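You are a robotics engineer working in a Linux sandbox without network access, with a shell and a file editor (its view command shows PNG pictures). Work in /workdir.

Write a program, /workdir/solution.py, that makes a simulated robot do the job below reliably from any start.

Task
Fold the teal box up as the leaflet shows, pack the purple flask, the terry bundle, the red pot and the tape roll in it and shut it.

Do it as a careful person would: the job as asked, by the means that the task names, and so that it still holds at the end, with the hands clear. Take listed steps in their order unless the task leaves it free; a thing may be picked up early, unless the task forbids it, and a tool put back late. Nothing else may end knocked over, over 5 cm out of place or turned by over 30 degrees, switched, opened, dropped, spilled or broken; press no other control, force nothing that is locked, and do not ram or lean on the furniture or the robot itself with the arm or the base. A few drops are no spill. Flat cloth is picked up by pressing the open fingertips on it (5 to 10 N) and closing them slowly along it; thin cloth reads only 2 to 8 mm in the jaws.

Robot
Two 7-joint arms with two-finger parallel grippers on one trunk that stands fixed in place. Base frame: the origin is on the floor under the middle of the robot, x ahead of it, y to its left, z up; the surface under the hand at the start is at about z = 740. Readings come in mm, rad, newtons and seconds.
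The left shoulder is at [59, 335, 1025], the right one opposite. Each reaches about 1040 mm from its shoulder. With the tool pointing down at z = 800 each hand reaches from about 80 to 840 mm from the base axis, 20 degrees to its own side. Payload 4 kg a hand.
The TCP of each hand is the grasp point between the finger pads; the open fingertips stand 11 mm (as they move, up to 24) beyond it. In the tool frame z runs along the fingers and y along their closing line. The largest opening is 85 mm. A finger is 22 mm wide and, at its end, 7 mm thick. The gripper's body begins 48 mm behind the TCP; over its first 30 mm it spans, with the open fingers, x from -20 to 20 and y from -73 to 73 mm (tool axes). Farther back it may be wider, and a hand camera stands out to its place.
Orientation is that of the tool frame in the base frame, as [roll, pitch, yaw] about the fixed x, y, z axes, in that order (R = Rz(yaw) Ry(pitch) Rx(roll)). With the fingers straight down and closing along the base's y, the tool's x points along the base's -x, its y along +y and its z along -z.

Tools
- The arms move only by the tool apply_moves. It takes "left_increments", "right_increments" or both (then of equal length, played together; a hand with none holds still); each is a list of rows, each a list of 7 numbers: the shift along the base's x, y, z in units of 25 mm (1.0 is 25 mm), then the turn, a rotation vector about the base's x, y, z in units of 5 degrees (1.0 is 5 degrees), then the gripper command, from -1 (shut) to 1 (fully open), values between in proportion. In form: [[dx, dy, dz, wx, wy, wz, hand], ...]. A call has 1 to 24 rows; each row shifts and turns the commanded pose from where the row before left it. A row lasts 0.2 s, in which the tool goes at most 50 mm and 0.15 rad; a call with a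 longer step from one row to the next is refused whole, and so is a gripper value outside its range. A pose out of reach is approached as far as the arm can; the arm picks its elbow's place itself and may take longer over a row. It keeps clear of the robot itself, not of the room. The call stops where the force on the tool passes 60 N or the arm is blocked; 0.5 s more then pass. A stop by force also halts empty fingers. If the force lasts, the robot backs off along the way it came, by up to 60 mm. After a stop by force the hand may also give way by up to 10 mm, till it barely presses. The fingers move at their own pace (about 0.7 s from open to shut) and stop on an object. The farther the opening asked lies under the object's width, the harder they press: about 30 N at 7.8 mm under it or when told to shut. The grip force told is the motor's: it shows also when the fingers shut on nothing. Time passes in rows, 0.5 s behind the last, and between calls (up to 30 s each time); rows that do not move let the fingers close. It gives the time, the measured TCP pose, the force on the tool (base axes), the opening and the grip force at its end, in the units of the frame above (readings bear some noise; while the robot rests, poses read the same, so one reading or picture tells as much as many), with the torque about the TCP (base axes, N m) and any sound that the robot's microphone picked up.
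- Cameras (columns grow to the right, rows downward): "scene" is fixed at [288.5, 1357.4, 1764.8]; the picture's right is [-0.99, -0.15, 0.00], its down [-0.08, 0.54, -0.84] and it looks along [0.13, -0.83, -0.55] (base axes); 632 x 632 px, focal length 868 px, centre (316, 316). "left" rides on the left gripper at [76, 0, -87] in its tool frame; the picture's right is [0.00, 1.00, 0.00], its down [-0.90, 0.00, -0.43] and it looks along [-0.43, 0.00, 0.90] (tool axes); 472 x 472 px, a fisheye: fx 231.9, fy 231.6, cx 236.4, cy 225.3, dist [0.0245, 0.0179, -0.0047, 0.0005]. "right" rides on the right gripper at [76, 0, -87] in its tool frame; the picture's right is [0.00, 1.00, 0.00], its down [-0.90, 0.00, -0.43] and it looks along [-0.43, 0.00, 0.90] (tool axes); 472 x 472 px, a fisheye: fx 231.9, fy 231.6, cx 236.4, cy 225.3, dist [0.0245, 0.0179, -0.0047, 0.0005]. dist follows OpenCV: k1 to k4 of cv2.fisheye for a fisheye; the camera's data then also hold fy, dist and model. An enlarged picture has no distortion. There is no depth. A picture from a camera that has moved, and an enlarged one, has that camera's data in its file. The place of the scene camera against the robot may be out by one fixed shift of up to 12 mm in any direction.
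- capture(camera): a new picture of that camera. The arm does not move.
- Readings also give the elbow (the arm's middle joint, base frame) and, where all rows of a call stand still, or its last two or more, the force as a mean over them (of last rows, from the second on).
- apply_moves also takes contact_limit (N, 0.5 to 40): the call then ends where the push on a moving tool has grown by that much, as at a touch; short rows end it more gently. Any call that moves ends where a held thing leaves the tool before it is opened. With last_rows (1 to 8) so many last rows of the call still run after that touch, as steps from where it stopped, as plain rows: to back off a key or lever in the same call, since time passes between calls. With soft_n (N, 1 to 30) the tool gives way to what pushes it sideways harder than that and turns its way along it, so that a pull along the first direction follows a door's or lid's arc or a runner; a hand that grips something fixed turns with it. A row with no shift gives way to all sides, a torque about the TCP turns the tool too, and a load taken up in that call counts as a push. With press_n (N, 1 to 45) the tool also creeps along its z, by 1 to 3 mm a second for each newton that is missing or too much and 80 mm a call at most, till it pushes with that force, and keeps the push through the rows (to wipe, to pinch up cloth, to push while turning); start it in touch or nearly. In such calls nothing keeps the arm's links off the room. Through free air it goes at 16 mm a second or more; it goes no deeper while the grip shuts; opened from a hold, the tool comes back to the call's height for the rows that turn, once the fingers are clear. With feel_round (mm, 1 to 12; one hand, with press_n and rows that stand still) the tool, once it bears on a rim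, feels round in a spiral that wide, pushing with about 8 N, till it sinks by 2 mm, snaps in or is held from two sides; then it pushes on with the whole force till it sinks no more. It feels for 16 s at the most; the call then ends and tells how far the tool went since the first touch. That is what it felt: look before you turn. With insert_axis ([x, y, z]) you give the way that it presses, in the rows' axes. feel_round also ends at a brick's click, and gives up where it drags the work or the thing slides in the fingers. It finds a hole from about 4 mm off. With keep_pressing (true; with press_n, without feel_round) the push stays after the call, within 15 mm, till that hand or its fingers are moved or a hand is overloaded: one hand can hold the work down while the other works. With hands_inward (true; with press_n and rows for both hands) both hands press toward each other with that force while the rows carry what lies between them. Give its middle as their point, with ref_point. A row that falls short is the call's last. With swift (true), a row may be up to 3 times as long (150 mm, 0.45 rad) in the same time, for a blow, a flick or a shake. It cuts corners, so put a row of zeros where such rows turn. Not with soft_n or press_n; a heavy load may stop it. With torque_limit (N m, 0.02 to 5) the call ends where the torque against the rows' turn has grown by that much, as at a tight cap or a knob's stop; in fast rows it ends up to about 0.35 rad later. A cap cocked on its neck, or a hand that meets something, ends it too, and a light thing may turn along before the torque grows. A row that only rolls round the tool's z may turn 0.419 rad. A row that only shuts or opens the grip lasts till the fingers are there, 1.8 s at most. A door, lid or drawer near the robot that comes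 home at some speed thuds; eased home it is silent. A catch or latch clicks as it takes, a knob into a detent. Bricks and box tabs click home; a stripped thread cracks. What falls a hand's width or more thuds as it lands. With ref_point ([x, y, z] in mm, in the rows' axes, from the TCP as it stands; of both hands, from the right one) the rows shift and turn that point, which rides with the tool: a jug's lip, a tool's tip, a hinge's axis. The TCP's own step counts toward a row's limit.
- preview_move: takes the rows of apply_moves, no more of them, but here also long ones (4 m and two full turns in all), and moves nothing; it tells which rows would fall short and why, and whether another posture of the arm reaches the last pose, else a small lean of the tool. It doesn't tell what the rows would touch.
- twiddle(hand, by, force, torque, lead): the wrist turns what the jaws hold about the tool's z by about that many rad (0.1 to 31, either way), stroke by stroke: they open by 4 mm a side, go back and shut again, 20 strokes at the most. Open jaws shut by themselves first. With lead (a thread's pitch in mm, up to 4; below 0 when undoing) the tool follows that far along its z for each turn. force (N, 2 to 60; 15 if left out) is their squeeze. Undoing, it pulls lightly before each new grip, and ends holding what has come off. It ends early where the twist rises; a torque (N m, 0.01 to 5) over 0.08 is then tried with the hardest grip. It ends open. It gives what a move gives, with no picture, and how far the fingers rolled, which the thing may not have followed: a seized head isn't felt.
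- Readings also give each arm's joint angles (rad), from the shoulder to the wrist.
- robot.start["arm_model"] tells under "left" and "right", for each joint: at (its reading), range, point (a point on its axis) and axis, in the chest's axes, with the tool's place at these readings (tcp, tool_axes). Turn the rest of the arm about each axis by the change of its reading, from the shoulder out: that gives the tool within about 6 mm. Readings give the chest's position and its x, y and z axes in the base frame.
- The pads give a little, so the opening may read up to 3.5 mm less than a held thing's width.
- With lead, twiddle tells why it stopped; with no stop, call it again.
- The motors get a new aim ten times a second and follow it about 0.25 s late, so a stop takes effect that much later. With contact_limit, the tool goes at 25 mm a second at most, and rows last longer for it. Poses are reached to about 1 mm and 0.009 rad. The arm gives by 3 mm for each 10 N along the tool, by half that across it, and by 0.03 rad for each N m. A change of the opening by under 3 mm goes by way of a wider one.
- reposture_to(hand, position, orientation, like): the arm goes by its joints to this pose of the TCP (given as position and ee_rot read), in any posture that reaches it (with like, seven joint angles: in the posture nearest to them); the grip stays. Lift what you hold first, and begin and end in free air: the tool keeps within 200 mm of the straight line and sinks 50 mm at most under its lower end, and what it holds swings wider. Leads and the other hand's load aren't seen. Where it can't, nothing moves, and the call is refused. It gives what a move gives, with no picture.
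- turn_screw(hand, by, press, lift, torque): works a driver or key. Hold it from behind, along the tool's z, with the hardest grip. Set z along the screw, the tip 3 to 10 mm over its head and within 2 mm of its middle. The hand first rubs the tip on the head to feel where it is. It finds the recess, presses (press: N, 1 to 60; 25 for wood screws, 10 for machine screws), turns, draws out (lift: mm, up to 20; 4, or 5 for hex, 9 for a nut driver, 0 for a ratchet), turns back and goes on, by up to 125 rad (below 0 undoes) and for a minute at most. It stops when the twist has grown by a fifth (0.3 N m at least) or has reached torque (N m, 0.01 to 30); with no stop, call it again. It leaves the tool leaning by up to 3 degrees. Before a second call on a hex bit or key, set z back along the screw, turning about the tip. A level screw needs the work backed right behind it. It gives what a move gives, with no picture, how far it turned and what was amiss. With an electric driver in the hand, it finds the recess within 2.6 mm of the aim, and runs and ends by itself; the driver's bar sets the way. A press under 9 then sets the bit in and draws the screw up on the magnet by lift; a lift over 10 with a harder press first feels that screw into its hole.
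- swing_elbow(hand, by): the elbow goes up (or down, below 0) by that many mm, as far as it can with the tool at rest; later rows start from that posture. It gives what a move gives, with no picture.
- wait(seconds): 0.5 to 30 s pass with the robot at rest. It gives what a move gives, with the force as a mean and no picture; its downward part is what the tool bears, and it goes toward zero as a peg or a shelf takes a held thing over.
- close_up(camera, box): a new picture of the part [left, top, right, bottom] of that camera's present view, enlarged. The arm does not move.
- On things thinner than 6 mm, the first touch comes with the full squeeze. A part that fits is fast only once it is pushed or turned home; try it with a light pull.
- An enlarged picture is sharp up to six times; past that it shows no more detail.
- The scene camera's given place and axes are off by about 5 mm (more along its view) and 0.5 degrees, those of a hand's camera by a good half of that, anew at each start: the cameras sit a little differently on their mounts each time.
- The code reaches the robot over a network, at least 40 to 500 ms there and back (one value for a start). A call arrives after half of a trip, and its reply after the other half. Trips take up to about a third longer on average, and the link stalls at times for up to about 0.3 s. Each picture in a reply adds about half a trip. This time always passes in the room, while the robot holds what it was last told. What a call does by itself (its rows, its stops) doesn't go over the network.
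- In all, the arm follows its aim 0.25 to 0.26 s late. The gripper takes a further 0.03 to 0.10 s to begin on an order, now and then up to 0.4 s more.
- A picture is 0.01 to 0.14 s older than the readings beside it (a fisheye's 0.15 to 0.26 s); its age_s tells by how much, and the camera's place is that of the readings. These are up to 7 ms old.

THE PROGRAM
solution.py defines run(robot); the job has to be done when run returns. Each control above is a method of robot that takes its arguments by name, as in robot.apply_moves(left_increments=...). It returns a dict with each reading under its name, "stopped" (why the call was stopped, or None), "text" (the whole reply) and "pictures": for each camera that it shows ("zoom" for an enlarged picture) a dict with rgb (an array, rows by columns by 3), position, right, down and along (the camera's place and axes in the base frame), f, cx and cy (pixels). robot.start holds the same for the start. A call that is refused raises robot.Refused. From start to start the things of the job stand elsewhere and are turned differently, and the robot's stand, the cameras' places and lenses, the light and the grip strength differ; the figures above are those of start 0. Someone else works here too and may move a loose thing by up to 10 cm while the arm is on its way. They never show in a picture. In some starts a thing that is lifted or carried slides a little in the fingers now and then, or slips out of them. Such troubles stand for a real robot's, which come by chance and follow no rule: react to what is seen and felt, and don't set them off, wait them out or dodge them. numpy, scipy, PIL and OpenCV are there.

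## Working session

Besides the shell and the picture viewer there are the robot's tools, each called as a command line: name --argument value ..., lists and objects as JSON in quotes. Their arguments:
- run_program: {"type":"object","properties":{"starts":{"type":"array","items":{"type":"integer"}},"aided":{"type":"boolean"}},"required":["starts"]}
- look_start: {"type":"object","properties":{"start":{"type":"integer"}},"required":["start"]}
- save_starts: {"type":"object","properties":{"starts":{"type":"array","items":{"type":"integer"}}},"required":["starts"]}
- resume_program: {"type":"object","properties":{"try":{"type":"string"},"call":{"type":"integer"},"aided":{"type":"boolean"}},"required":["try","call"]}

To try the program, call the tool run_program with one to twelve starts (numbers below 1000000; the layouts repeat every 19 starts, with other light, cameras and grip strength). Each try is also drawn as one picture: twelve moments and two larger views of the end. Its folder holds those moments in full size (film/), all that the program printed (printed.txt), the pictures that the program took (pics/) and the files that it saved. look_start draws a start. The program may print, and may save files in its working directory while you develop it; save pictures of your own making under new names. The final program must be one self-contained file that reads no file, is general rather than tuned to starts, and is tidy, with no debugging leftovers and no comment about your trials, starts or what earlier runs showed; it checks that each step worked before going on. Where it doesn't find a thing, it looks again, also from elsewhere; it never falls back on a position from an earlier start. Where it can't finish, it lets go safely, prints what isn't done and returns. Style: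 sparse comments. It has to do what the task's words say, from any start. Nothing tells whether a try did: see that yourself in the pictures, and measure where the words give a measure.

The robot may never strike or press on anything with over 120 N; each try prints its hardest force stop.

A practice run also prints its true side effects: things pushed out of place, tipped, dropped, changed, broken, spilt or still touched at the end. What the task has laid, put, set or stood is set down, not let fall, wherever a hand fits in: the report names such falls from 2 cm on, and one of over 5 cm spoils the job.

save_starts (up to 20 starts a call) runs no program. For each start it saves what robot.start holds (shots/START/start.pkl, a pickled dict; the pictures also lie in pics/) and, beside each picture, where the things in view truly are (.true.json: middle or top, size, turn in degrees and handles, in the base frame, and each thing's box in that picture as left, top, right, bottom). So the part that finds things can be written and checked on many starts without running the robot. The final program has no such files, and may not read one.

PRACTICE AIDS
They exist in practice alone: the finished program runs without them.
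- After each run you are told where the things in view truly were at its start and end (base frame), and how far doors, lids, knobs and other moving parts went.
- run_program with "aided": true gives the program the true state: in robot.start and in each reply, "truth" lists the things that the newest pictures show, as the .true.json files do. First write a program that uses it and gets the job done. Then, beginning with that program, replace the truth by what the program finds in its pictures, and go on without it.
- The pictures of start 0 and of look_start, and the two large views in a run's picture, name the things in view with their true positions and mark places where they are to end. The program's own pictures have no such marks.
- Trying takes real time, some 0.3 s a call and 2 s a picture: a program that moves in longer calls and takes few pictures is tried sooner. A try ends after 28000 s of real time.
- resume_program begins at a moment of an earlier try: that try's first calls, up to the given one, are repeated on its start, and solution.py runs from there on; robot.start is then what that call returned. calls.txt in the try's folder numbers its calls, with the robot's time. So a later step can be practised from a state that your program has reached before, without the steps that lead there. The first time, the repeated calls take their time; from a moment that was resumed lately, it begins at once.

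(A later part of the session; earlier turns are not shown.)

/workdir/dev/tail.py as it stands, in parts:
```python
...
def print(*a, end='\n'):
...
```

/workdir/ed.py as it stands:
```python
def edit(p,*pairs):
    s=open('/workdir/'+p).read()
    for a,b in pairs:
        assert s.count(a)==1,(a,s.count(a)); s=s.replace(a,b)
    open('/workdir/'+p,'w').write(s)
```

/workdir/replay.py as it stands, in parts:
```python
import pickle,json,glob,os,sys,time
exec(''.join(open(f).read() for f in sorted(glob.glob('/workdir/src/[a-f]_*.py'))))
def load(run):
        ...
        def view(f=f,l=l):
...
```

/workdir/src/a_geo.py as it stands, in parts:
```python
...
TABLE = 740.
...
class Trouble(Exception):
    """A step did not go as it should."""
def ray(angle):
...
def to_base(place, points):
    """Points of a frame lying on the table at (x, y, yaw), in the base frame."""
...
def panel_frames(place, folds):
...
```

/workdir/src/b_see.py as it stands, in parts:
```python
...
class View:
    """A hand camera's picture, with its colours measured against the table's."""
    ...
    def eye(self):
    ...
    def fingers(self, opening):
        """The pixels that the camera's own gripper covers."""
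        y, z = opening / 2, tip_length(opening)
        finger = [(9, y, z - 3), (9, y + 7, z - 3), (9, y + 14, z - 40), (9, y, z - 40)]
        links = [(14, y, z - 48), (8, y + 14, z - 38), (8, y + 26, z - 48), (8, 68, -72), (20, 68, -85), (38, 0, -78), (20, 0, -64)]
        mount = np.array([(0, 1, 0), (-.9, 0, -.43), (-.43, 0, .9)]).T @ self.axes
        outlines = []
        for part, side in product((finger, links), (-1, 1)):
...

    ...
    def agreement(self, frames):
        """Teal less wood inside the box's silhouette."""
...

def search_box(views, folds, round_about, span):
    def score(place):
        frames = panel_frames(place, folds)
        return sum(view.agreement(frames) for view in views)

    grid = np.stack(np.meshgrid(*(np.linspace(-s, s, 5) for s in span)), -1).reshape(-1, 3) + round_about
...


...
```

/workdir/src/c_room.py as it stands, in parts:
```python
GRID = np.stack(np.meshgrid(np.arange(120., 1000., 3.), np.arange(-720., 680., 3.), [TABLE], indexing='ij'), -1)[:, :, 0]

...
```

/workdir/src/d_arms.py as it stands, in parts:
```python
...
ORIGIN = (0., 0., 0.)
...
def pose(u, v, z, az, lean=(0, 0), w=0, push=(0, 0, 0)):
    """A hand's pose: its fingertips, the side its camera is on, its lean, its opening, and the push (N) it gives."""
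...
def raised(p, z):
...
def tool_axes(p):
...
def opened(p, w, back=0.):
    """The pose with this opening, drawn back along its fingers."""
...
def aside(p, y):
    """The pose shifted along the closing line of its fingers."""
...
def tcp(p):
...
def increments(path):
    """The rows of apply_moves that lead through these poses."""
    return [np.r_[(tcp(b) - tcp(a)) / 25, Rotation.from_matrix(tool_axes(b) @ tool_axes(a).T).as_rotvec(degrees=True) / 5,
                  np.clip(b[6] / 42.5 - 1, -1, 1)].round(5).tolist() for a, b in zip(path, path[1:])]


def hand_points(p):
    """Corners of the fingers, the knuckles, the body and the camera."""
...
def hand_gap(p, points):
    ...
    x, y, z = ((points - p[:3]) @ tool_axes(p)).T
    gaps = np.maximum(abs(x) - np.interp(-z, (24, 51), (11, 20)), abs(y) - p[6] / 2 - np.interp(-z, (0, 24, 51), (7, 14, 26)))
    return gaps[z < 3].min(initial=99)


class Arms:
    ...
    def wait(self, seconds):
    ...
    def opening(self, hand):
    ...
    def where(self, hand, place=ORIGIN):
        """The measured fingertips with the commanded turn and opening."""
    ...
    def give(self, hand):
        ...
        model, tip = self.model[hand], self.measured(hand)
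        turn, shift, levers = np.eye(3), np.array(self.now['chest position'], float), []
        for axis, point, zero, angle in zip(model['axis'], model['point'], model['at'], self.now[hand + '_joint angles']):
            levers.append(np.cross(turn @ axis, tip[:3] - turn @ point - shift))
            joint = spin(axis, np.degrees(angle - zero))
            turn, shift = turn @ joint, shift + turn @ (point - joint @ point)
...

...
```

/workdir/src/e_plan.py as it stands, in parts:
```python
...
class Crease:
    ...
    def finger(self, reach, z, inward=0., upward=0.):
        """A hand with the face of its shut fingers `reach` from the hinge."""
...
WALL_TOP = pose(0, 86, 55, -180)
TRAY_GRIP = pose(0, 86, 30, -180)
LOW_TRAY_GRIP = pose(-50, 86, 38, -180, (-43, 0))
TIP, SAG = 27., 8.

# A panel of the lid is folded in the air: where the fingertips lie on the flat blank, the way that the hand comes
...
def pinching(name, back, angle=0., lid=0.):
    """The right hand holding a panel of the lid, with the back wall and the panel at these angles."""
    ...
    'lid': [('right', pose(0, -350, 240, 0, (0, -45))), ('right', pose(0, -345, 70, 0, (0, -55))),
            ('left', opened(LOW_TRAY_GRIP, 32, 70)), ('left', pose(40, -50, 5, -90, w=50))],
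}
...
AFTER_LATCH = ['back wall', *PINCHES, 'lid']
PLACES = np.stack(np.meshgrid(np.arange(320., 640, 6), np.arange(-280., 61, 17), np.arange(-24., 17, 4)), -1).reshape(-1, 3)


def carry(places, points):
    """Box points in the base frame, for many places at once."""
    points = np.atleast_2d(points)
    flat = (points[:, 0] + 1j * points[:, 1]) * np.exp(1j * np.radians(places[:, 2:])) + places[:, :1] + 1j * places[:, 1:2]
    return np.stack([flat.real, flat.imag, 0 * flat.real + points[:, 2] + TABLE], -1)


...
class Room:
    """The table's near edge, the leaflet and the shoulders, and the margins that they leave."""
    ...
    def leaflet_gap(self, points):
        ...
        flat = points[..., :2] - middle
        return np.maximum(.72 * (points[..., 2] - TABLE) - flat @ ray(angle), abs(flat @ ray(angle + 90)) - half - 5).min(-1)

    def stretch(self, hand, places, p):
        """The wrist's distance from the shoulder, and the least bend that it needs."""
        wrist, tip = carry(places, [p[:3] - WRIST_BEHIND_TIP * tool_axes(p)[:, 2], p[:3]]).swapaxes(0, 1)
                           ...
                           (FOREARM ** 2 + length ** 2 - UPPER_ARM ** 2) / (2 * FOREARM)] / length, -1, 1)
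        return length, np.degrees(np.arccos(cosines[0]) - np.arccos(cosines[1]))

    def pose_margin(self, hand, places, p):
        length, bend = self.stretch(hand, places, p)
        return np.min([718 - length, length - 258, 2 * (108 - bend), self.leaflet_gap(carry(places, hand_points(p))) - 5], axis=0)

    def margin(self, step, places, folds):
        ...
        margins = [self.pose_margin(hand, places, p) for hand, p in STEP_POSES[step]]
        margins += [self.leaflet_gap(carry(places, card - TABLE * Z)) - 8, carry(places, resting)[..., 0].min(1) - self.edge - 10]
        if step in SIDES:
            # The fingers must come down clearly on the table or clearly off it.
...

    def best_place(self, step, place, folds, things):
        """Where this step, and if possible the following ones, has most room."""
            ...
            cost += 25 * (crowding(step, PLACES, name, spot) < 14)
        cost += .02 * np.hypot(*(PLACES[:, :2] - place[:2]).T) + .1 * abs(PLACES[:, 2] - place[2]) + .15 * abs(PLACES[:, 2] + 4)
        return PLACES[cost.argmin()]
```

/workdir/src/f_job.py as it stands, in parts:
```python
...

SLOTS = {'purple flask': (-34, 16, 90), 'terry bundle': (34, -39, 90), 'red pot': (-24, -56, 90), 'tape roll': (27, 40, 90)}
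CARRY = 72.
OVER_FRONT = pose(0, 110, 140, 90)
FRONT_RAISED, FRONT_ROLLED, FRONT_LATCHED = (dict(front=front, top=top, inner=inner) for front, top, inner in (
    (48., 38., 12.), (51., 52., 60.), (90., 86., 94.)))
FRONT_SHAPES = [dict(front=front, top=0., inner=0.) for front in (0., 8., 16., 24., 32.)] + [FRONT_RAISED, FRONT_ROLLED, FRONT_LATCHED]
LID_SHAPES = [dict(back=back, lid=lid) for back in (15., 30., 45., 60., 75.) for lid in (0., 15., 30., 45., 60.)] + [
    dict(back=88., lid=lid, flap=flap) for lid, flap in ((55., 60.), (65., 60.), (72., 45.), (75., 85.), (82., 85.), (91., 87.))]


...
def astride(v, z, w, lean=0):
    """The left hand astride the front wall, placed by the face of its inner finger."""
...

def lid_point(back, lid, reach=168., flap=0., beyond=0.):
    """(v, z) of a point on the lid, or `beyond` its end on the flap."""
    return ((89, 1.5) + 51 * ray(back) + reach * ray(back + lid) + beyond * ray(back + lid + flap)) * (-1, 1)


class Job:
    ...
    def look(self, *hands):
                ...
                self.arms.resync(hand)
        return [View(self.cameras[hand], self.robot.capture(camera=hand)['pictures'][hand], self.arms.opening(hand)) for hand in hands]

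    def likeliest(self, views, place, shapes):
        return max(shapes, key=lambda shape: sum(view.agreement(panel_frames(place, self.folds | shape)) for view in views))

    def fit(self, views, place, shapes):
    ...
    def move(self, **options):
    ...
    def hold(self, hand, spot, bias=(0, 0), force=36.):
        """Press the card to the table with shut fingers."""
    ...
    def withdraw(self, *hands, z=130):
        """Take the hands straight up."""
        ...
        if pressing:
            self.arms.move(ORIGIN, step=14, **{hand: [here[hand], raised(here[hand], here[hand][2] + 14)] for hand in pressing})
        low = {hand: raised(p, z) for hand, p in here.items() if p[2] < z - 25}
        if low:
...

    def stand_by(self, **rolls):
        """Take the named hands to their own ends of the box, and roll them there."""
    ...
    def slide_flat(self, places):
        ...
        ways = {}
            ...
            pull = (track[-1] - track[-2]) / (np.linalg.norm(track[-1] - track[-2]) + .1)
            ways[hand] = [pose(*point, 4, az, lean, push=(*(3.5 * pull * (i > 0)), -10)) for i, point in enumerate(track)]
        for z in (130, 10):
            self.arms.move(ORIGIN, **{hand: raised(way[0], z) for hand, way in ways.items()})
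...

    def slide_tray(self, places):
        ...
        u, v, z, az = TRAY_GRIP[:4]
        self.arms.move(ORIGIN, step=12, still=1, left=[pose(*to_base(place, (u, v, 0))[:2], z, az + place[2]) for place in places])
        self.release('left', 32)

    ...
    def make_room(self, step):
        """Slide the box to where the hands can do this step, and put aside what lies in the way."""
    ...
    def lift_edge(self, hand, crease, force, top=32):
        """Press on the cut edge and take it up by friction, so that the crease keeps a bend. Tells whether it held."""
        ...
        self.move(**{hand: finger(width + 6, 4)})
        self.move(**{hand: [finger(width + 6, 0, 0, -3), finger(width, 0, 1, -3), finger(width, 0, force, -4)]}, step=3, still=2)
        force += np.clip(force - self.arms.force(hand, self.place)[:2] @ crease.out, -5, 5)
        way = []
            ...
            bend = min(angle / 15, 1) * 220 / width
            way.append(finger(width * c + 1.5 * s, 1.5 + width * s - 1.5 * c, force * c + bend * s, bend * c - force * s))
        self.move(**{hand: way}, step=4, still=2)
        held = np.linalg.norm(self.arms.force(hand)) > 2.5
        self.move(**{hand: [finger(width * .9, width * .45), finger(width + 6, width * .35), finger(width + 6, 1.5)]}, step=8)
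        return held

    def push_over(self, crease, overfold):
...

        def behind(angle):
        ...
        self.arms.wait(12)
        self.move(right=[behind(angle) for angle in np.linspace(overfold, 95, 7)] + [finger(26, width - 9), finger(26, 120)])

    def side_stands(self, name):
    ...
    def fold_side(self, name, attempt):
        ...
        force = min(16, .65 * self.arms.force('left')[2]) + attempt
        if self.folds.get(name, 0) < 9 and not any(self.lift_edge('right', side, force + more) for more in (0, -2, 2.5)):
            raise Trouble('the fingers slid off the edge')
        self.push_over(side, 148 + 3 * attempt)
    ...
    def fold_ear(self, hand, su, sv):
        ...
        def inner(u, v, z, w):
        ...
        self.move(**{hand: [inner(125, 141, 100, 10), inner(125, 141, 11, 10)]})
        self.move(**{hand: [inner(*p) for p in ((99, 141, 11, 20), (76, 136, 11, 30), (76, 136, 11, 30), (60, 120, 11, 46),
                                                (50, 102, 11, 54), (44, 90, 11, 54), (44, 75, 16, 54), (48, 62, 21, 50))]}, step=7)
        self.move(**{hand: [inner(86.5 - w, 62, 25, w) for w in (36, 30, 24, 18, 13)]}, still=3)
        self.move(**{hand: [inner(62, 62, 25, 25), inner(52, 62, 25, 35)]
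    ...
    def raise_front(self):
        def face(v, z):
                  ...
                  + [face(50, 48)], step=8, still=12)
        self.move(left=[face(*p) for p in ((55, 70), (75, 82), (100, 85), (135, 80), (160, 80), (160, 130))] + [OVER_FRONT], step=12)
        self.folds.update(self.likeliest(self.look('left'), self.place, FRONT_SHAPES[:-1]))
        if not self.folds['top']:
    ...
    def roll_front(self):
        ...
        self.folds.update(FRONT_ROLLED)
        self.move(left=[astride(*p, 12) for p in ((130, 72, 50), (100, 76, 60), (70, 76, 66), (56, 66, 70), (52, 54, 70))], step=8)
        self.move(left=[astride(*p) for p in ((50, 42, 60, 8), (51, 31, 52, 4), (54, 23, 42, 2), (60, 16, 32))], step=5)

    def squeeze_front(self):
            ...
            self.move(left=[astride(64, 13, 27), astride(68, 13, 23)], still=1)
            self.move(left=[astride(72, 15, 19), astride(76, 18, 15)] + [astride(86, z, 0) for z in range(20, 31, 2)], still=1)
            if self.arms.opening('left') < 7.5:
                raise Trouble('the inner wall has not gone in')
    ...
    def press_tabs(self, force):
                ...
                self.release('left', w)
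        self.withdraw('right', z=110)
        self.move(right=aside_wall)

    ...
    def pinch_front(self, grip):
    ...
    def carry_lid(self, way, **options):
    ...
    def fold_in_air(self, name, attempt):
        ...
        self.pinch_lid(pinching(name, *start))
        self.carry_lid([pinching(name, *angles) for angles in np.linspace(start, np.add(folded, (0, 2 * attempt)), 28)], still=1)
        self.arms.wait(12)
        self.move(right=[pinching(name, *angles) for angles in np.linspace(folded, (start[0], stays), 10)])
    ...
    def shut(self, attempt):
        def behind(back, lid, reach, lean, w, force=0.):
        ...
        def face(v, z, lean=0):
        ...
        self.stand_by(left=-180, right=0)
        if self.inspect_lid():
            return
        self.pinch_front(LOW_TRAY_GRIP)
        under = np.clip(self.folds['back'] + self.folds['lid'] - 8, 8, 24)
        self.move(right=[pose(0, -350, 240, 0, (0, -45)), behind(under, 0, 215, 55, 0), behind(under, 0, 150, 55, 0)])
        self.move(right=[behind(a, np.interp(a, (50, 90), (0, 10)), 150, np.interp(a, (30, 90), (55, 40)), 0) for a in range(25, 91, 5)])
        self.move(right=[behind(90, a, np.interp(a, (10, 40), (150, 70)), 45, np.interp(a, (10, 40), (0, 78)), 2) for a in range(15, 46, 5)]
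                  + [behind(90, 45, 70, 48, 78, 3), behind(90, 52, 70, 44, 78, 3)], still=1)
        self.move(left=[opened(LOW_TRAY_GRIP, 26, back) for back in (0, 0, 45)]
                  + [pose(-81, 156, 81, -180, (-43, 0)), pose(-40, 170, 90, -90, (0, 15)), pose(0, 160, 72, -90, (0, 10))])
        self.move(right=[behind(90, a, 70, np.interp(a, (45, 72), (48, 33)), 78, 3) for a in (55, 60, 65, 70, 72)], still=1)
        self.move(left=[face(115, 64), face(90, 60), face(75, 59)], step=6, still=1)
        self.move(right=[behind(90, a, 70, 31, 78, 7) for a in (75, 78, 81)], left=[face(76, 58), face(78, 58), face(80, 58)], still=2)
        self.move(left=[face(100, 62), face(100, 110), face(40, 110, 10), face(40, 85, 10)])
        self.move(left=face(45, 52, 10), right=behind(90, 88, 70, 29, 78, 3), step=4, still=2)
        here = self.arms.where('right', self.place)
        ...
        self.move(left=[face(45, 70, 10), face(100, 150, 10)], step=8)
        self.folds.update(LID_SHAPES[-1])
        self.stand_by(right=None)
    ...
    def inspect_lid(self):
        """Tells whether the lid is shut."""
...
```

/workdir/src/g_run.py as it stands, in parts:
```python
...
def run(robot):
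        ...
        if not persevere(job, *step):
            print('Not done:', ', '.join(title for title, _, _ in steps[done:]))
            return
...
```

```bash
cd /workdir; cp -r src src_v5; cat > /tmp/e1.py <<'E'
import sys; sys.path.insert(0,'/workdir')
from ed import edit
edit('src/e_plan.py',
("LOW_TRAY_GRIP = pose(-50, 86, 38, -180, (-43, 0))\n","LOW_TRAY_GRIP = pose(-50, 86, 38, -180, (-43, 0))\nCLEAR_OF_FLAP = pose(-81, 156, 81, -180, (-43, 0))\n"),
("('left', opened(LOW_TRAY_GRIP, 32, 70)), ('left', pose(40, -50, 5, -90, w=50))],",
 "('left', opened(LOW_TRAY_GRIP, 32, 70)), ('left', CLEAR_OF_FLAP), ('left', pose(40, -50, 5, -90, w=50))],"),
('''"""The wrist's distance from the shoulder, and the least bend that it needs."""''','''"""The wrist's distance from the shoulder, the least bend that it needs, and how far it is ahead."""'''),
("return length, np.degrees(np.arccos(cosines[0]) - np.arccos(cosines[1]))","return length, np.degrees(np.arccos(cosines[0]) - np.arccos(cosines[1])), arm[:, 0]"),
("""        length, bend = self.stretch(hand, places, p)
        return np.min([718 - length, length - 258, 2 * (108 - bend), self.leaflet_gap(carry(places, hand_points(p))) - 5], axis=0)
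""","""        length, bend, ahead = self.stretch(hand, places, p)
        gap = self.leaflet_gap(carry(places, hand_points(p)))
        return np.min([718 - length, length - 256, 2 * (108 - bend), ahead + 10, gap - 5], axis=0)
"""))
edit('src/f_job.py',
("""        if self.inspect_lid():
            return
        self.pinch_front(LOW_TRAY_GRIP)""","""        if self.inspect_lid():
            return
        if self.folds['back'] + self.folds['lid'] < 115:
            self.make_room('lid')
            self.stand_by(left=-180, right=0)
        self.pinch_front(LOW_TRAY_GRIP)"""),
("[pose(-81, 156, 81, -180, (-43, 0)), pose(-40","[CLEAR_OF_FLAP, pose(-40"),
("""        self.withdraw('right', z=110)
        self.move(right=aside_wall)""","""        self.withdraw('right', z=90)
        self.move(right=aside_wall)"""))
edit('src/g_run.py',
("""            print('Not done:'""","""            if job.room:
                with suppress(Trouble):
                    job.stand_by(left=None, right=None)
            print('Not done:'"""))
E
python3 /tmp/e1.py; cat replay.py | head -20; cat > t21.py <<'E'
from replay import *
import glob,pickle,os
np.set_printoptions(precision=0,suppress=True,linewidth=200)
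f={**{('side',s):90 for s in(-1,1)},**{('ear',a,b):90 for a in(-1,1) for b in(-1,1)},**FRONT_LATCHED}
seen=set()
for d in sorted(glob.glob('runs/0[3-9]*'))[::-1]:
    if not os.path.exists(d+'/log.pkl'): continue
    k=int(d.split('start')[1])%19
    M=pickle.load(open(d+'/log.pkl','rb'))['marks']
    key=[m for m in M if 'purple' in m]
    if k in seen or not key: continue
    seen.add(k)
    s=pickle.loads(M[key[0]][1]); p=s['place']; R=Room(**s['room']); o=f"{k:2d} e{R.edge:.0f} {p}"
    p=np.array([R.edge+140,-100,-4.])
    for st in AFTER_LATCH:
        F=f if st=='back wall' else s['folds'] if st=='lid' else {**f,'back':31}
        if R.margin(st,p[None],F)[0]<0: p=R.best_place(st,p,F,{}); o+=f' | {p}'
        else: o+=' | -'
        o+=f' {R.margin(st,p[None],F)[0]:.0f} n{(R.margin(st,PLACES,F)>8).sum()}'
    print(o)
E
python3 t21.py
```

```text
import pickle,json,glob,os,sys,time
exec(''.join(open(f).read() for f in sorted(glob.glob('/workdir/src/[a-f]_*.py'))))
def load(run):
    d=glob.glob(f'/workdir/runs/{run}*')[0]; P=pickle.load(open(d+'/log.pkl','rb')); st=pickle.loads(P['marks']['end'][1]); cams={}
    for h,c in st['cameras'].items(): cams[h]=Camera.__new__(Camera); cams[h].__dict__=c
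    w={h:85 for h in HANDS}
    for l in P['log']:
        w={h:l['r'].get(h+'_opening',w[h]) for h in HANDS}; l['w']=w.get(l['cam'])
    caps=[l for l in P['log'] if l['call']=='capture']; fs=[f for f in sorted(glob.glob(d+'/pics/*.png')) if not os.path.basename(f).startswith('000')]
    fs=fs[-len(caps):]
    for l,f in zip(caps,fs):
        assert l['cam'] in f,(l['cam'],f)
        def view(f=f,l=l):
            p={k:(np.array(v) if isinstance(v,list) else v) for k,v in json.load(open(f[:-4]+'.json')).items()}; p['rgb']=cv2.imread(f)[...,::-1].copy(); return View(cams[l['cam']],p,l['w'])
        l['view']=view; l['file']=f
    return caps
def overlay(v,frames,k=2):
    im=cv2.resize(v.picture['rgb'][...,::-1].copy(),None,fx=k,fy=k,interpolation=cv2.INTER_CUBIC)
    for o in v.faces(frames)[1]: cv2.polylines(im,[np.int32(((o+.5)*k-.5)*16)],True,(0,255,255),1,cv2.LINE_AA,4)
    for f in v.edges(frames,3):
10 e250 [ 367. -192.   -8.] | - 27 n3872 | [ 386. -161.   -4.] 11 n1200 | [ 386. -110.   -4.] 15 n1551 | - 27 n4433 | - 17 n1113
 9 e349 [469. -78.  -8.] | - 27 n3022 | - 4 n1378 | [488. -93. -12.] 17 n1183 | - 28 n3330 | - 12 n930
 7 e199 [ 321. -164.    0.] | - 27 n4644 | [ 386. -161.   -4.] 12 n1157 | [ 386. -110.   -4.] 14 n1718 | - 27 n5070 | - 17 n1216
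 2 e298 [431. -77.  -4.] | - 27 n3157 | [ 416. -178.   -8.] 12 n1200 | [ 416. -127.   -8.] 12 n1372 | - 12 n4047 | - 12 n1186
18 e298 [ 417. -124.   -8.] | - 27 n3235 | [ 416. -178.   -8.] 12 n1311 | [ 416. -127.   -8.] 12 n1371 | - 12 n3730 | - 12 n978
17 e250 [ 368. -195.   -8.] | - 27 n4573 | [ 386. -161.   -4.] 10 n1567 | [ 386. -110.   -4.] 15 n1765 | - 27 n4958 | - 15 n1196
16 e298 [ 417. -130.   -8.] | - 27 n3916 | [ 416. -178.   -8.] 12 n1607 | [ 416. -127.   -8.] 12 n1622 | - 12 n4457 | - 12 n1187
15 e346 [459. -42.  -4.] | - 27 n3059 | - 2 n1377 | [488. -93. -12.] 17 n1199 | - 31 n3366 | - 12 n935
14 e298 [411. -92.  -4.] | - 27 n4069 | [ 416. -178.   -8.] 12 n1621 | [ 416. -127.   -8.] 12 n1615 | - 12 n4452 | - 12 n1185
 6 e250 [ 369. -160.   -8.] | - 27 n3024 | [ 380. -161.   -4.] 11 n824 | [ 380. -110.   -4.] 15 n1023 | - 27 n3741 | - 13 n907
12 e298 [ 416. -125.   -8.] | - 27 n3984 | [ 416. -178.   -8.] 12 n1618 | [ 416. -127.   -8.] 12 n1569 | - 12 n4381 | - 12 n1161
11 e298 [409. -92.  -4.] | - 27 n4105 | [ 416. -178.   -8.] 12 n1658 | [ 416. -127.   -8.] 12 n1620 | - 12 n4495 | - 12 n1205
13 e199 [ 396. -114.   -4.] | - 27 n4082 | [ 386. -161.   -4.] 11 n941 | [ 386. -110.   -4.] 15 n1399 | - 27 n4345 | - 16 n928
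 4 e250 [ 500. -133.   -3.] | - 27 n4224 | [ 386. -161.   -4.] 11 n1399 | [ 386. -110.   -4.] 15 n1657 | - 27 n4610 | - 16 n1108
 3 e349 [480. -92.  -8.] | - 27 n3013 | - 6 n1400 | [488. -93. -12.] 16 n1167 | - 28 n3321 | - 12 n929
 1 e298 [420. -58.   8.] | - 27 n3543 | [ 416. -178.   -8.] 12 n1484 | [ 416. -127.   -8.] 12 n1498 | - 12 n4325 | - 12 n1191
 0 e298 [441. -61.   4.] | - 27 n2774 | [ 416. -178.   -8.] 12 n1018 | [ 416. -127.   -8.] 12 n1116 | - 12 n3652 | - 12 n1108
 5 e247 [ 379. -232.    8.] | - 27 n2188 | [ 386. -161.   -4.] 12 n544 | [ 386. -110.   -4.] 14 n634 | - 27 n2524 | - 17 n553
 8 e346 [498. -92.   0.] | - 27 n2985 | - 4 n1378 | [488. -93. -12.] 16 n1175 | - 31 n3321 | - 13 n936
```

```bash
cd /workdir; cat > /tmp/e2.py <<'E'
import sys; sys.path.insert(0,'/workdir')
from ed import edit
edit('src/f_job.py',
("""            self.make_room('lid')
            self.stand_by(left=-180, right=0)
""","""            self.make_room('lid')
"""))
E
python3 /tmp/e2.py; awk 'length>120{print FILENAME":"FNR": "length}' src/*.py | tr '\n' ' '
```

```text
src/b_see.py:63: 132 src/c_room.py:1: 121 src/d_arms.py:47: 122 src/d_arms.py:62: 126 src/d_arms.py:126: 122 src/e_plan.py:68: 124 src/e_plan.py:74: 124 src/e_plan.py:105: 125 src/e_plan.py:125: 130 src/e_plan.py:148: 128 src/f_job.py:3: 124 src/f_job.py:8: 135 src/f_job.py:10: 129 src/f_job.py:47: 135 src/f_job.py:50: 124 src/f_job.py:148: 128 src/f_job.py:175: 122 src/f_job.py:187: 131 src/f_job.py:227: 129 src/f_job.py:233: 122 src/f_job.py:236: 126 src/f_job.py:252: 125 src/f_job.py:271: 121 src/f_job.py:283: 123 src/f_job.py:284: 131 src/f_job.py:329: 133 src/f_job.py:337: 131 src/f_job.py:344: 127 src/f_job.py:465: 129 src/f_job.py:688: 137 src/f_job.py:689: 140 src/f_job.py:693: 124 src/f_job.py:695: 135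 
```

```bash
cd /workdir; cat > /tmp/e3.py <<'E'
import sys; sys.path.insert(0,'/workdir')
from ed import edit
edit('src/b_see.py',
("""        links = [(14, y, z - 48), (8, y + 14, z - 38), (8, y + 26, z - 48), (8, 68, -72), (20, 68, -85), (38, 0, -78), (20, 0, -64)]
""","""        links = [(14, y, z - 48), (8, y + 14, z - 38), (8, y + 26, z - 48),
                 (8, 68, -72), (20, 68, -85), (38, 0, -78), (20, 0, -64)]
"""))
edit('src/c_room.py',
("GRID = np.stack(np.meshgrid(np.arange(120., 1000., 3.), np.arange(-720., 680., 3.), [TABLE], indexing='ij'), -1)[:, :, 0]",
 "GRID = np.stack(np.meshgrid(np.arange(120, 1000, 3), np.arange(-720, 680, 3), [TABLE], indexing='ij'), -1)[:, :, 0]"))
edit('src/d_arms.py',
("""    return [np.r_[(tcp(b) - tcp(a)) / 25, Rotation.from_matrix(tool_axes(b) @ tool_axes(a).T).as_rotvec(degrees=True) / 5,
                  np.clip""","""    return [np.r_[(tcp(b) - tcp(a)) / 25,
                  Rotation.from_matrix(tool_axes(b) @ tool_axes(a).T).as_rotvec(degrees=True) / 5,
                  np.clip"""),
("""    gaps = np.maximum(abs(x) - np.interp(-z, (24, 51), (11, 20)), abs(y) - p[6] / 2 - np.interp(-z, (0, 24, 51), (7, 14, 26)))
""","""    gaps = np.maximum(abs(x) - np.interp(-z, (24, 51), (11, 20)),
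                      abs(y) - p[6] / 2 - np.interp(-z, (0, 24, 51), (7, 14, 26)))
"""),
("""        turn, shift, levers = np.eye(3), np.array(self.now['chest position'], float), []
        for axis, point, zero, angle in zip(model['axis'], model['point'], model['at'], self.now[hand + '_joint angles']):
""","""        turn, shift, levers = np.eye(3), np.array(self.now['chest position'], float), []
        angles = self.now[hand + '_joint angles']
        for axis, point, zero, angle in zip(model['axis'], model['point'], model['at'], angles):
"""))
edit('src/e_plan.py',
("""PLACES = np.stack(np.meshgrid(np.arange(320., 640, 6), np.arange(-280., 61, 17), np.arange(-24., 17, 4)), -1).reshape(-1, 3)
""","""PLACES = np.mgrid[320.:640:6, -280.:61:17, -24.:17:4].reshape(3, -1).T
"""),
("""    flat = (points[:, 0] + 1j * points[:, 1]) * np.exp(1j * np.radians(places[:, 2:])) + places[:, :1] + 1j * places[:, 1:2]
""","""    flat = points[:, :2] @ [1, 1j] * np.exp(1j * np.radians(places[:, 2:])) + places[:, :1] + 1j * places[:, 1:2]
"""),
("""        return np.maximum(.72 * (points[..., 2] - TABLE) - flat @ ray(angle), abs(flat @ ray(angle + 90)) - half - 5).min(-1)
""","""        before = .72 * (points[..., 2] - TABLE) - flat @ ray(angle)
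        return np.maximum(before, abs(flat @ ray(angle + 90)) - half - 5).min(-1)
"""),
("""        margins += [self.leaflet_gap(carry(places, card - TABLE * Z)) - 8, carry(places, resting)[..., 0].min(1) - self.edge - 10]
""","""        margins.append(self.leaflet_gap(carry(places, card - TABLE * Z)) - 8)
        margins.append(carry(places, resting)[..., 0].min(1) - self.edge - 10)
"""),
("""        cost += .02 * np.hypot(*(PLACES[:, :2] - place[:2]).T) + .1 * abs(PLACES[:, 2] - place[2]) + .15 * abs(PLACES[:, 2] + 4)
""","""        cost += .02 * np.hypot(*(PLACES[:, :2] - place[:2]).T)
        cost += .1 * abs(PLACES[:, 2] - place[2]) + .15 * abs(PLACES[:, 2] + 4)
"""))
edit('src/f_job.py',
("""SLOTS = {'purple flask': (-34, 16, 90), 'terry bundle': (34, -39, 90), 'red pot': (-24, -56, 90), 'tape roll': (27, 40, 90)}
""","""SLOTS = {'purple flask': (-34, 16, 90), 'terry bundle': (34, -39, 90),
         'red pot': (-24, -56, 90), 'tape roll': (27, 40, 90)}
"""),
("""FRONT_RAISED, FRONT_ROLLED, FRONT_LATCHED = (dict(front=front, top=top, inner=inner) for front, top, inner in (
    (48., 38., 12.), (51., 52., 60.), (90., 86., 94.)))
FRONT_SHAPES = [dict(front=front, top=0., inner=0.) for front in (0., 8., 16., 24., 32.)] + [FRONT_RAISED, FRONT_ROLLED, FRONT_LATCHED]
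LID_SHAPES = [dict(back=back, lid=lid) for back in (15., 30., 45., 60., 75.) for lid in (0., 15., 30., 45., 60.)] + [
    dict(back=88., lid=lid, flap=flap) for lid, flap in ((55., 60.), (65., 60.), (72., 45.), (75., 85.), (82., 85.), (91., 87.))]
""","""FRONT_RAISED = dict(front=48, top=38, inner=12)
FRONT_ROLLED = dict(front=51, top=52, inner=60)
FRONT_LATCHED = dict(front=90, top=86, inner=94)
FRONT_SHAPES = [*(dict(front=front, top=0, inner=0) for front in range(0, 33, 8)),
                FRONT_RAISED, FRONT_ROLLED, FRONT_LATCHED]
LID_SHUT = dict(back=88, lid=91, flap=87)
LID_SHAPES = [*(dict(back=back, lid=lid) for back in range(15, 76, 15) for lid in range(0, 61, 15)),
              *(dict(back=88, lid=lid, flap=flap) for lid, flap in ((55, 60), (65, 60), (72, 45), (75, 85), (82, 85))),
              LID_SHUT]
"""),
("self.folds.update(LID_SHAPES[-1])","self.folds.update(LID_SHUT)"),
("""        return [View(self.cameras[hand], self.robot.capture(camera=hand)['pictures'][hand], self.arms.opening(hand)) for hand in hands]
""","""        return [View(self.cameras[hand], self.robot.capture(camera=hand)['pictures'][hand], self.arms.opening(hand))
                for hand in hands]
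"""),
("""        return max(shapes, key=lambda shape: sum(view.agreement(panel_frames(place, self.folds | shape)) for view in views))
""","""        return max(shapes, key=lambda shape: agreement(views, place, self.folds | shape))
"""),
("""            self.arms.move(ORIGIN, step=14, **{hand: [here[hand], raised(here[hand], here[hand][2] + 14)] for hand in pressing})
""","""            ways = {hand: [here[hand], raised(here[hand], here[hand][2] + 14)] for hand in pressing}
            self.arms.move(ORIGIN, step=14, **ways)
"""),
("""            ways[hand] = [pose(*point, 4, az, lean, push=(*(3.5 * pull * (i > 0)), -10)) for i, point in enumerate(track)]
""","""            ways[hand] = [pose(*xy, 4, az, lean, push=(*(3.5 * pull * (i > 0)), -10)) for i, xy in enumerate(track)]
"""),
("""        self.arms.move(ORIGIN, step=12, still=1, left=[pose(*to_base(place, (u, v, 0))[:2], z, az + place[2]) for place in places])
""","""        way = [pose(*to_base(place, (u, v, 0))[:2], z, az + place[2]) for place in places]
        self.arms.move(ORIGIN, left=way, step=12, still=1)
"""),
("""        self.move(**{hand: [finger(width + 6, 0, 0, -3), finger(width, 0, 1, -3), finger(width, 0, force, -4)]}, step=3, still=2)
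""","""        way = [finger(width + 6, 0, 0, -3), finger(width, 0, 1, -3), finger(width, 0, force, -4)]
        self.move(**{hand: way}, step=3, still=2)
"""),
("""            way.append(finger(width * c + 1.5 * s, 1.5 + width * s - 1.5 * c, force * c + bend * s, bend * c - force * s))
""","""            reach, z = width * c + 1.5 * s, 1.5 + width * s - 1.5 * c
            way.append(finger(reach, z, force * c + bend * s, bend * c - force * s))
"""),
("""        self.move(**{hand: [finger(width * .9, width * .45), finger(width + 6, width * .35), finger(width + 6, 1.5)]}, step=8)
""","""        way = [finger(width * .9, width * .45), finger(width + 6, width * .35), finger(width + 6, 1.5)]
        self.move(**{hand: way}, step=8)
"""),
("""        self.move(right=[behind(angle) for angle in np.linspace(overfold, 95, 7)] + [finger(26, width - 9), finger(26, 120)])
""","""        self.move(right=[*map(behind, np.linspace(overfold, 95, 7)), finger(26, width - 9), finger(26, 120)])
"""),
("""        if self.folds.get(name, 0) < 9 and not any(self.lift_edge('right', side, force + more) for more in (0, -2, 2.5)):
""","""        flat = self.folds.get(name, 0) < 9
        if flat and not any(self.lift_edge('right', side, force + more) for more in (0, -2, 2.5)):
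"""),
("""        self.move(**{hand: [inner(*p) for p in ((99, 141, 11, 20), (76, 136, 11, 30), (76, 136, 11, 30), (60, 120, 11, 46),
                                                (50, 102, 11, 54), (44, 90, 11, 54), (44, 75, 16, 54), (48, 62, 21, 50))]}, step=7)
""","""        sweep = ((99, 141, 11, 20), (76, 136, 11, 30), (76, 136, 11, 30), (60, 120, 11, 46),
                 (50, 102, 11, 54), (44, 90, 11, 54), (44, 75, 16, 54), (48, 62, 21, 50))
        self.move(**{hand: [inner(*p) for p in sweep]}, step=7)
"""),
("""        self.move(left=[face(*p) for p in ((55, 70), (75, 82), (100, 85), (135, 80), (160, 80), (160, 130))] + [OVER_FRONT], step=12)
""","""        way = [face(*p) for p in ((55, 70), (75, 82), (100, 85), (135, 80), (160, 80), (160, 130))]
        self.move(left=way + [OVER_FRONT], step=12)
"""),
("""        self.move(left=[astride(*p, 12) for p in ((130, 72, 50), (100, 76, 60), (70, 76, 66), (56, 66, 70), (52, 54, 70))], step=8)
""","""        over = ((130, 72, 50), (100, 76, 60), (70, 76, 66), (56, 66, 70), (52, 54, 70))
        self.move(left=[astride(*p, 12) for p in over], step=8)
"""),
("""            self.move(left=[astride(72, 15, 19), astride(76, 18, 15)] + [astride(86, z, 0) for z in range(20, 31, 2)], still=1)
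""","""            rise = [astride(86, z, 0) for z in range(20, 31, 2)]
            self.move(left=[astride(72, 15, 19), astride(76, 18, 15), *rise], still=1)
"""),
("""        self.carry_lid([pinching(name, *angles) for angles in np.linspace(start, np.add(folded, (0, 2 * attempt)), 28)], still=1)
""","""        way = np.linspace(start, np.add(folded, (0, 2 * attempt)), 28)
        self.carry_lid([pinching(name, *angles) for angles in way], still=1)
"""),
("""        self.move(right=[behind(a, np.interp(a, (50, 90), (0, 10)), 150, np.interp(a, (30, 90), (55, 40)), 0) for a in range(25, 91, 5)])
        self.move(right=[behind(90, a, np.interp(a, (10, 40), (150, 70)), 45, np.interp(a, (10, 40), (0, 78)), 2) for a in range(15, 46, 5)]
                  + [behind(90, 45, 70, 48, 78, 3), behind(90, 52, 70, 44, 78, 3)], still=1)
""","""        self.move(right=[behind(a, np.interp(a, (50, 90), (0, 10)), 150, np.interp(a, (30, 90), (55, 40)), 0)
                         for a in range(25, 91, 5)])
        way = [behind(90, a, np.interp(a, (10, 40), (150, 70)), 45, np.interp(a, (10, 40), (0, 78)), 2)
               for a in range(15, 46, 5)]
        self.move(right=way + [behind(90, 45, 70, 48, 78, 3), behind(90, 52, 70, 44, 78, 3)], still=1)
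"""),
("""        self.move(right=[behind(90, a, 70, np.interp(a, (45, 72), (48, 33)), 78, 3) for a in (55, 60, 65, 70, 72)], still=1)
""","""        way = [behind(90, a, 70, np.interp(a, (45, 72), (48, 33)), 78, 3) for a in (55, 60, 65, 70, 72)]
        self.move(right=way, still=1)
"""),
("""        self.move(right=[behind(90, a, 70, 31, 78, 7) for a in (75, 78, 81)], left=[face(76, 58), face(78, 58), face(80, 58)], still=2)
""","""        self.move(right=[behind(90, a, 70, 31, 78, 7) for a in (75, 78, 81)],
                  left=[face(v, 58) for v in (76, 78, 80)], still=2)
"""))
edit('src/b_see.py',
("""def search_box(views, folds, round_about, span):
    def score(place):
        frames = panel_frames(place, folds)
        return sum(view.agreement(frames) for view in views)
""","""def agreement(views, place, folds):
    frames = panel_frames(place, folds)
    return sum(view.agreement(frames) for view in views)


def search_box(views, folds, round_about, span):
    def score(place):
        return agreement(views, place, folds)
"""))
E
python3 /tmp/e3.py; awk 'length>120{print FILENAME":"FNR": "length}' src/*.py | tr '\n' ' '; grep -n "def shut" -A52 src/f_job.py; python3 t21.py | head -3
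```

```text
688:    def shut(self, attempt):
689-        def behind(back, lid, reach, lean, w, force=0.):
690-            inward = ray(back + lid + 90) * (-1, 1)
691-            return aside(pose(0, *(lid_point(back, lid, reach) - 1.5 * inward), 0, (0, -lean), w,
692-                              (0, *(force * inward))), w / 2 + 5)
693-
694-        def face(v, z, lean=0):
695-            return pose(0, v + 11, z, -90, (0, lean))
696-
697-        self.stand_by(left=-180, right=0)
698-        if self.inspect_lid():
699-            return
700-        if self.folds['back'] + self.folds['lid'] < 115:
701-            self.make_room('lid')
702-        self.pinch_front(LOW_TRAY_GRIP)
703-        under = np.clip(self.folds['back'] + self.folds['lid'] - 8, 8, 24)
704-        self.move(right=[pose(0, -350, 240, 0, (0, -45)), behind(under, 0, 215, 55, 0), behind(under, 0, 150, 55, 0)])
705-        self.move(right=[behind(a, np.interp(a, (50, 90), (0, 10)), 150, np.interp(a, (30, 90), (55, 40)), 0)
706-                         for a in range(25, 91, 5)])
707-        way = [behind(90, a, np.interp(a, (10, 40), (150, 70)), 45, np.interp(a, (10, 40), (0, 78)), 2)
708-               for a in range(15, 46, 5)]
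709-        self.move(right=way + [behind(90, 45, 70, 48, 78, 3), behind(90, 52, 70, 44, 78, 3)], still=1)
710-        self.move(left=[opened(LOW_TRAY_GRIP, 26, back) for back in (0, 0, 45)]
711-                  + [CLEAR_OF_FLAP, pose(-40, 170, 90, -90, (0, 15)), pose(0, 160, 72, -90, (0, 10))])
712-        way = [behind(90, a, 70, np.interp(a, (45, 72), (48, 33)), 78, 3) for a in (55, 60, 65, 70, 72)]
713-        self.move(right=way, still=1)
714-        self.move(left=[face(115, 64), face(90, 60), face(75, 59)], step=6, still=1)
715-        self.move(right=[behind(90, a, 70, 31, 78, 7) for a in (75, 78, 81)],
716-                  left=[face(v, 58) for v in (76, 78, 80)], still=2)
717-        self.move(left=[face(100, 62), face(100, 110), face(40, 110, 10), face(40, 85, 10)])
718-        self.move(left=face(45, 52, 10), right=behind(90, 88, 70, 29, 78, 3), step=4, still=2)
719-        here = self.arms.where('right', self.place)
720-        self.move(right=[here + np.r_[0, v, z, [0] * 7] for v, z in ((-10, 15), (-50, 100))])
721-        self.move(left=[face(45, 70, 10), face(100, 150, 10)], step=8)
722-        self.folds.update(LID_SHUT)
723-        self.stand_by(right=None)
724-        # Each grip on the front wall has eased its inner half up a little.
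725-        self.hold('left', WALL_TOP, force=32)
726-        self.arms.wait(12)
727-        self.withdraw('left')
728-        if not self.inspect_lid():
729-            raise Trouble('it has sprung open')
730-
731-    def inspect_lid(self):
732-        """Tells whether the lid is shut."""
733-        self.move(left=[pose(-40, 200, 170, -180), pose(-70, 110, 170, -180)])
734-        self.locate('left', 'right', shapes=LID_SHAPES)
735-        return self.folds['back'] + self.folds['lid'] > 174
736-
737-    def steps(self):
738-        yield 'look round', self.survey, ()
739-        for su, which in ((-1, 'near'), (1, 'far')):
740-            yield f'fold the {which} side', self.fold_side, (('side', su),)
10 e250 [ 367. -192.   -8.] | - 27 n3872 | [ 386. -161.   -4.] 11 n1200 | [ 386. -110.   -4.] 15 n1551 | - 27 n4433 | - 17 n1113
 9 e349 [469. -78.  -8.] | - 27 n3022 | - 4 n1378 | [488. -93. -12.] 17 n1183 | - 28 n3330 | - 12 n930
 7 e199 [ 321. -164.    0.] | - 27 n4644 | [ 386. -161.   -4.] 12 n1157 | [ 386. -110.   -4.] 14 n1718 | - 27 n5070 | - 17 n1216
```

```bash
cd /workdir; python3 - <<'E'
s=open('src/f_job.py').read()
a=s.index("    def shut(self, attempt):"); b=s.index("    def inspect_lid(self):")
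new='''    def swing_lid_over(self):
        """Push the lid up and over from behind, the open fingers keeping its wings folded."""
        under = np.clip(self.folds['back'] + self.folds['lid'] - 8, 8, 24)
        self.move(right=[pose(0, -350, 240, 0, (0, -45)), *(behind_lid(under, 0, reach, 55, 0) for reach in (215, 150))])
        self.move(right=[behind_lid(a, np.interp(a, (50, 90), (0, 10)), 150, np.interp(a, (30, 90), (55, 40)), 0)
                         for a in range(25, 91, 5)])
        way = [behind_lid(90, a, np.interp(a, (10, 40), (150, 70)), 45, np.interp(a, (10, 40), (0, 78)), 2)
               for a in range(15, 46, 5)]
        self.move(right=way + [behind_lid(90, 45, 70, 48, 78, 3), behind_lid(90, 52, 70, 44, 78, 3)], still=1)

    def tuck_flap(self):
        """Guide the flap in behind the front wall as the lid comes down, and press the lid home."""
        def face(v, z, lean=0):
            return pose(0, v + 11, z, -90, (0, lean))

        self.move(left=[opened(LOW_TRAY_GRIP, 26, back) for back in (0, 0, 45)]
                  + [CLEAR_OF_FLAP, pose(-40, 170, 90, -90, (0, 15)), pose(0, 160, 72, -90, (0, 10))])
        way = [behind_lid(90, a, 70, np.interp(a, (45, 72), (48, 33)), 78, 3) for a in (55, 60, 65, 70, 72)]
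        self.move(right=way, still=1)
        self.move(left=[face(115, 64), face(90, 60), face(75, 59)], step=6, still=1)
        self.move(right=[behind_lid(90, a, 70, 31, 78, 7) for a in (75, 78, 81)],
                  left=[face(v, 58) for v in (76, 78, 80)], still=2)
        self.move(left=[face(100, 62), face(100, 110), face(40, 110, 10), face(40, 85, 10)])
        self.move(left=face(45, 52, 10), right=behind_lid(90, 88, 70, 29, 78, 3), step=4, still=2)
        here = self.arms.where('right', self.place)
        self.move(right=[here + np.r_[0, v, z, [0] * 7] for v, z in ((-10, 15), (-50, 100))])
        self.move(left=[face(45, 70, 10), face(100, 150, 10)], step=8)
        self.folds.update(LID_SHUT)

    def shut(self, attempt):
        self.stand_by(left=-180, right=0)
        if self.inspect_lid():
            return
        if self.folds['back'] + self.folds['lid'] < 115:
            self.make_room('lid')
        self.pinch_front(LOW_TRAY_GRIP)
        self.swing_lid_over()
        self.tuck_flap()
        self.stand_by(right=None)
        # Each grip on the front wall has eased its inner half up a little.
        self.hold('left', WALL_TOP, force=32)
        self.arms.wait(12)
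        self.withdraw('left')
        if not self.inspect_lid():
            raise Trouble('it has sprung open')

'''
s=s[:a]+new+s[b:]
s=s.replace('''    return ((89, 1.5) + 51 * ray(back) + reach * ray(back + lid) + beyond * ray(back + lid + flap)) * (-1, 1)
''','''XXX''')
a=s.index("def lid_point("); b=s.index("XXX")+3
s=s[:a]+'''def behind_lid(back, lid, reach, lean, w, force=0.):
    """The right hand against the lid's outer face, `reach` from its hinge."""
    inward = ray(back + lid + 90) * (-1, 1)
    point = ((89, 1.5) + 51 * ray(back) + reach * ray(back + lid)) * (-1, 1) - 1.5 * inward
    return aside(pose(0, *point, 0, (0, -lean), w, (0, *(force * inward))), w / 2 + 5)
'''+s[b:]
open('src/f_job.py','w').write(s)
E
grep -n "lid_point" src/*.py dev/tail.py; awk 'length>120{print FILENAME":"FNR": "length}' src/*.py; python3 mk.py tries=5
```

```text
src/f_job.py:693: 121
```

```bash
cd /workdir; python3 - <<'E'
from ed import edit
edit('src/f_job.py',("""        self.move(right=[pose(0, -350, 240, 0, (0, -45)), *(behind_lid(under, 0, reach, 55, 0) for reach in (215, 150))])
""","""        self.move(right=[pose(0, -350, 240, 0, (0, -45))] + [behind_lid(under, 0, r, 55, 0) for r in (215, 150)])
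"""))
E
python3 mk.py tries=5
```

```text
(no output)
```

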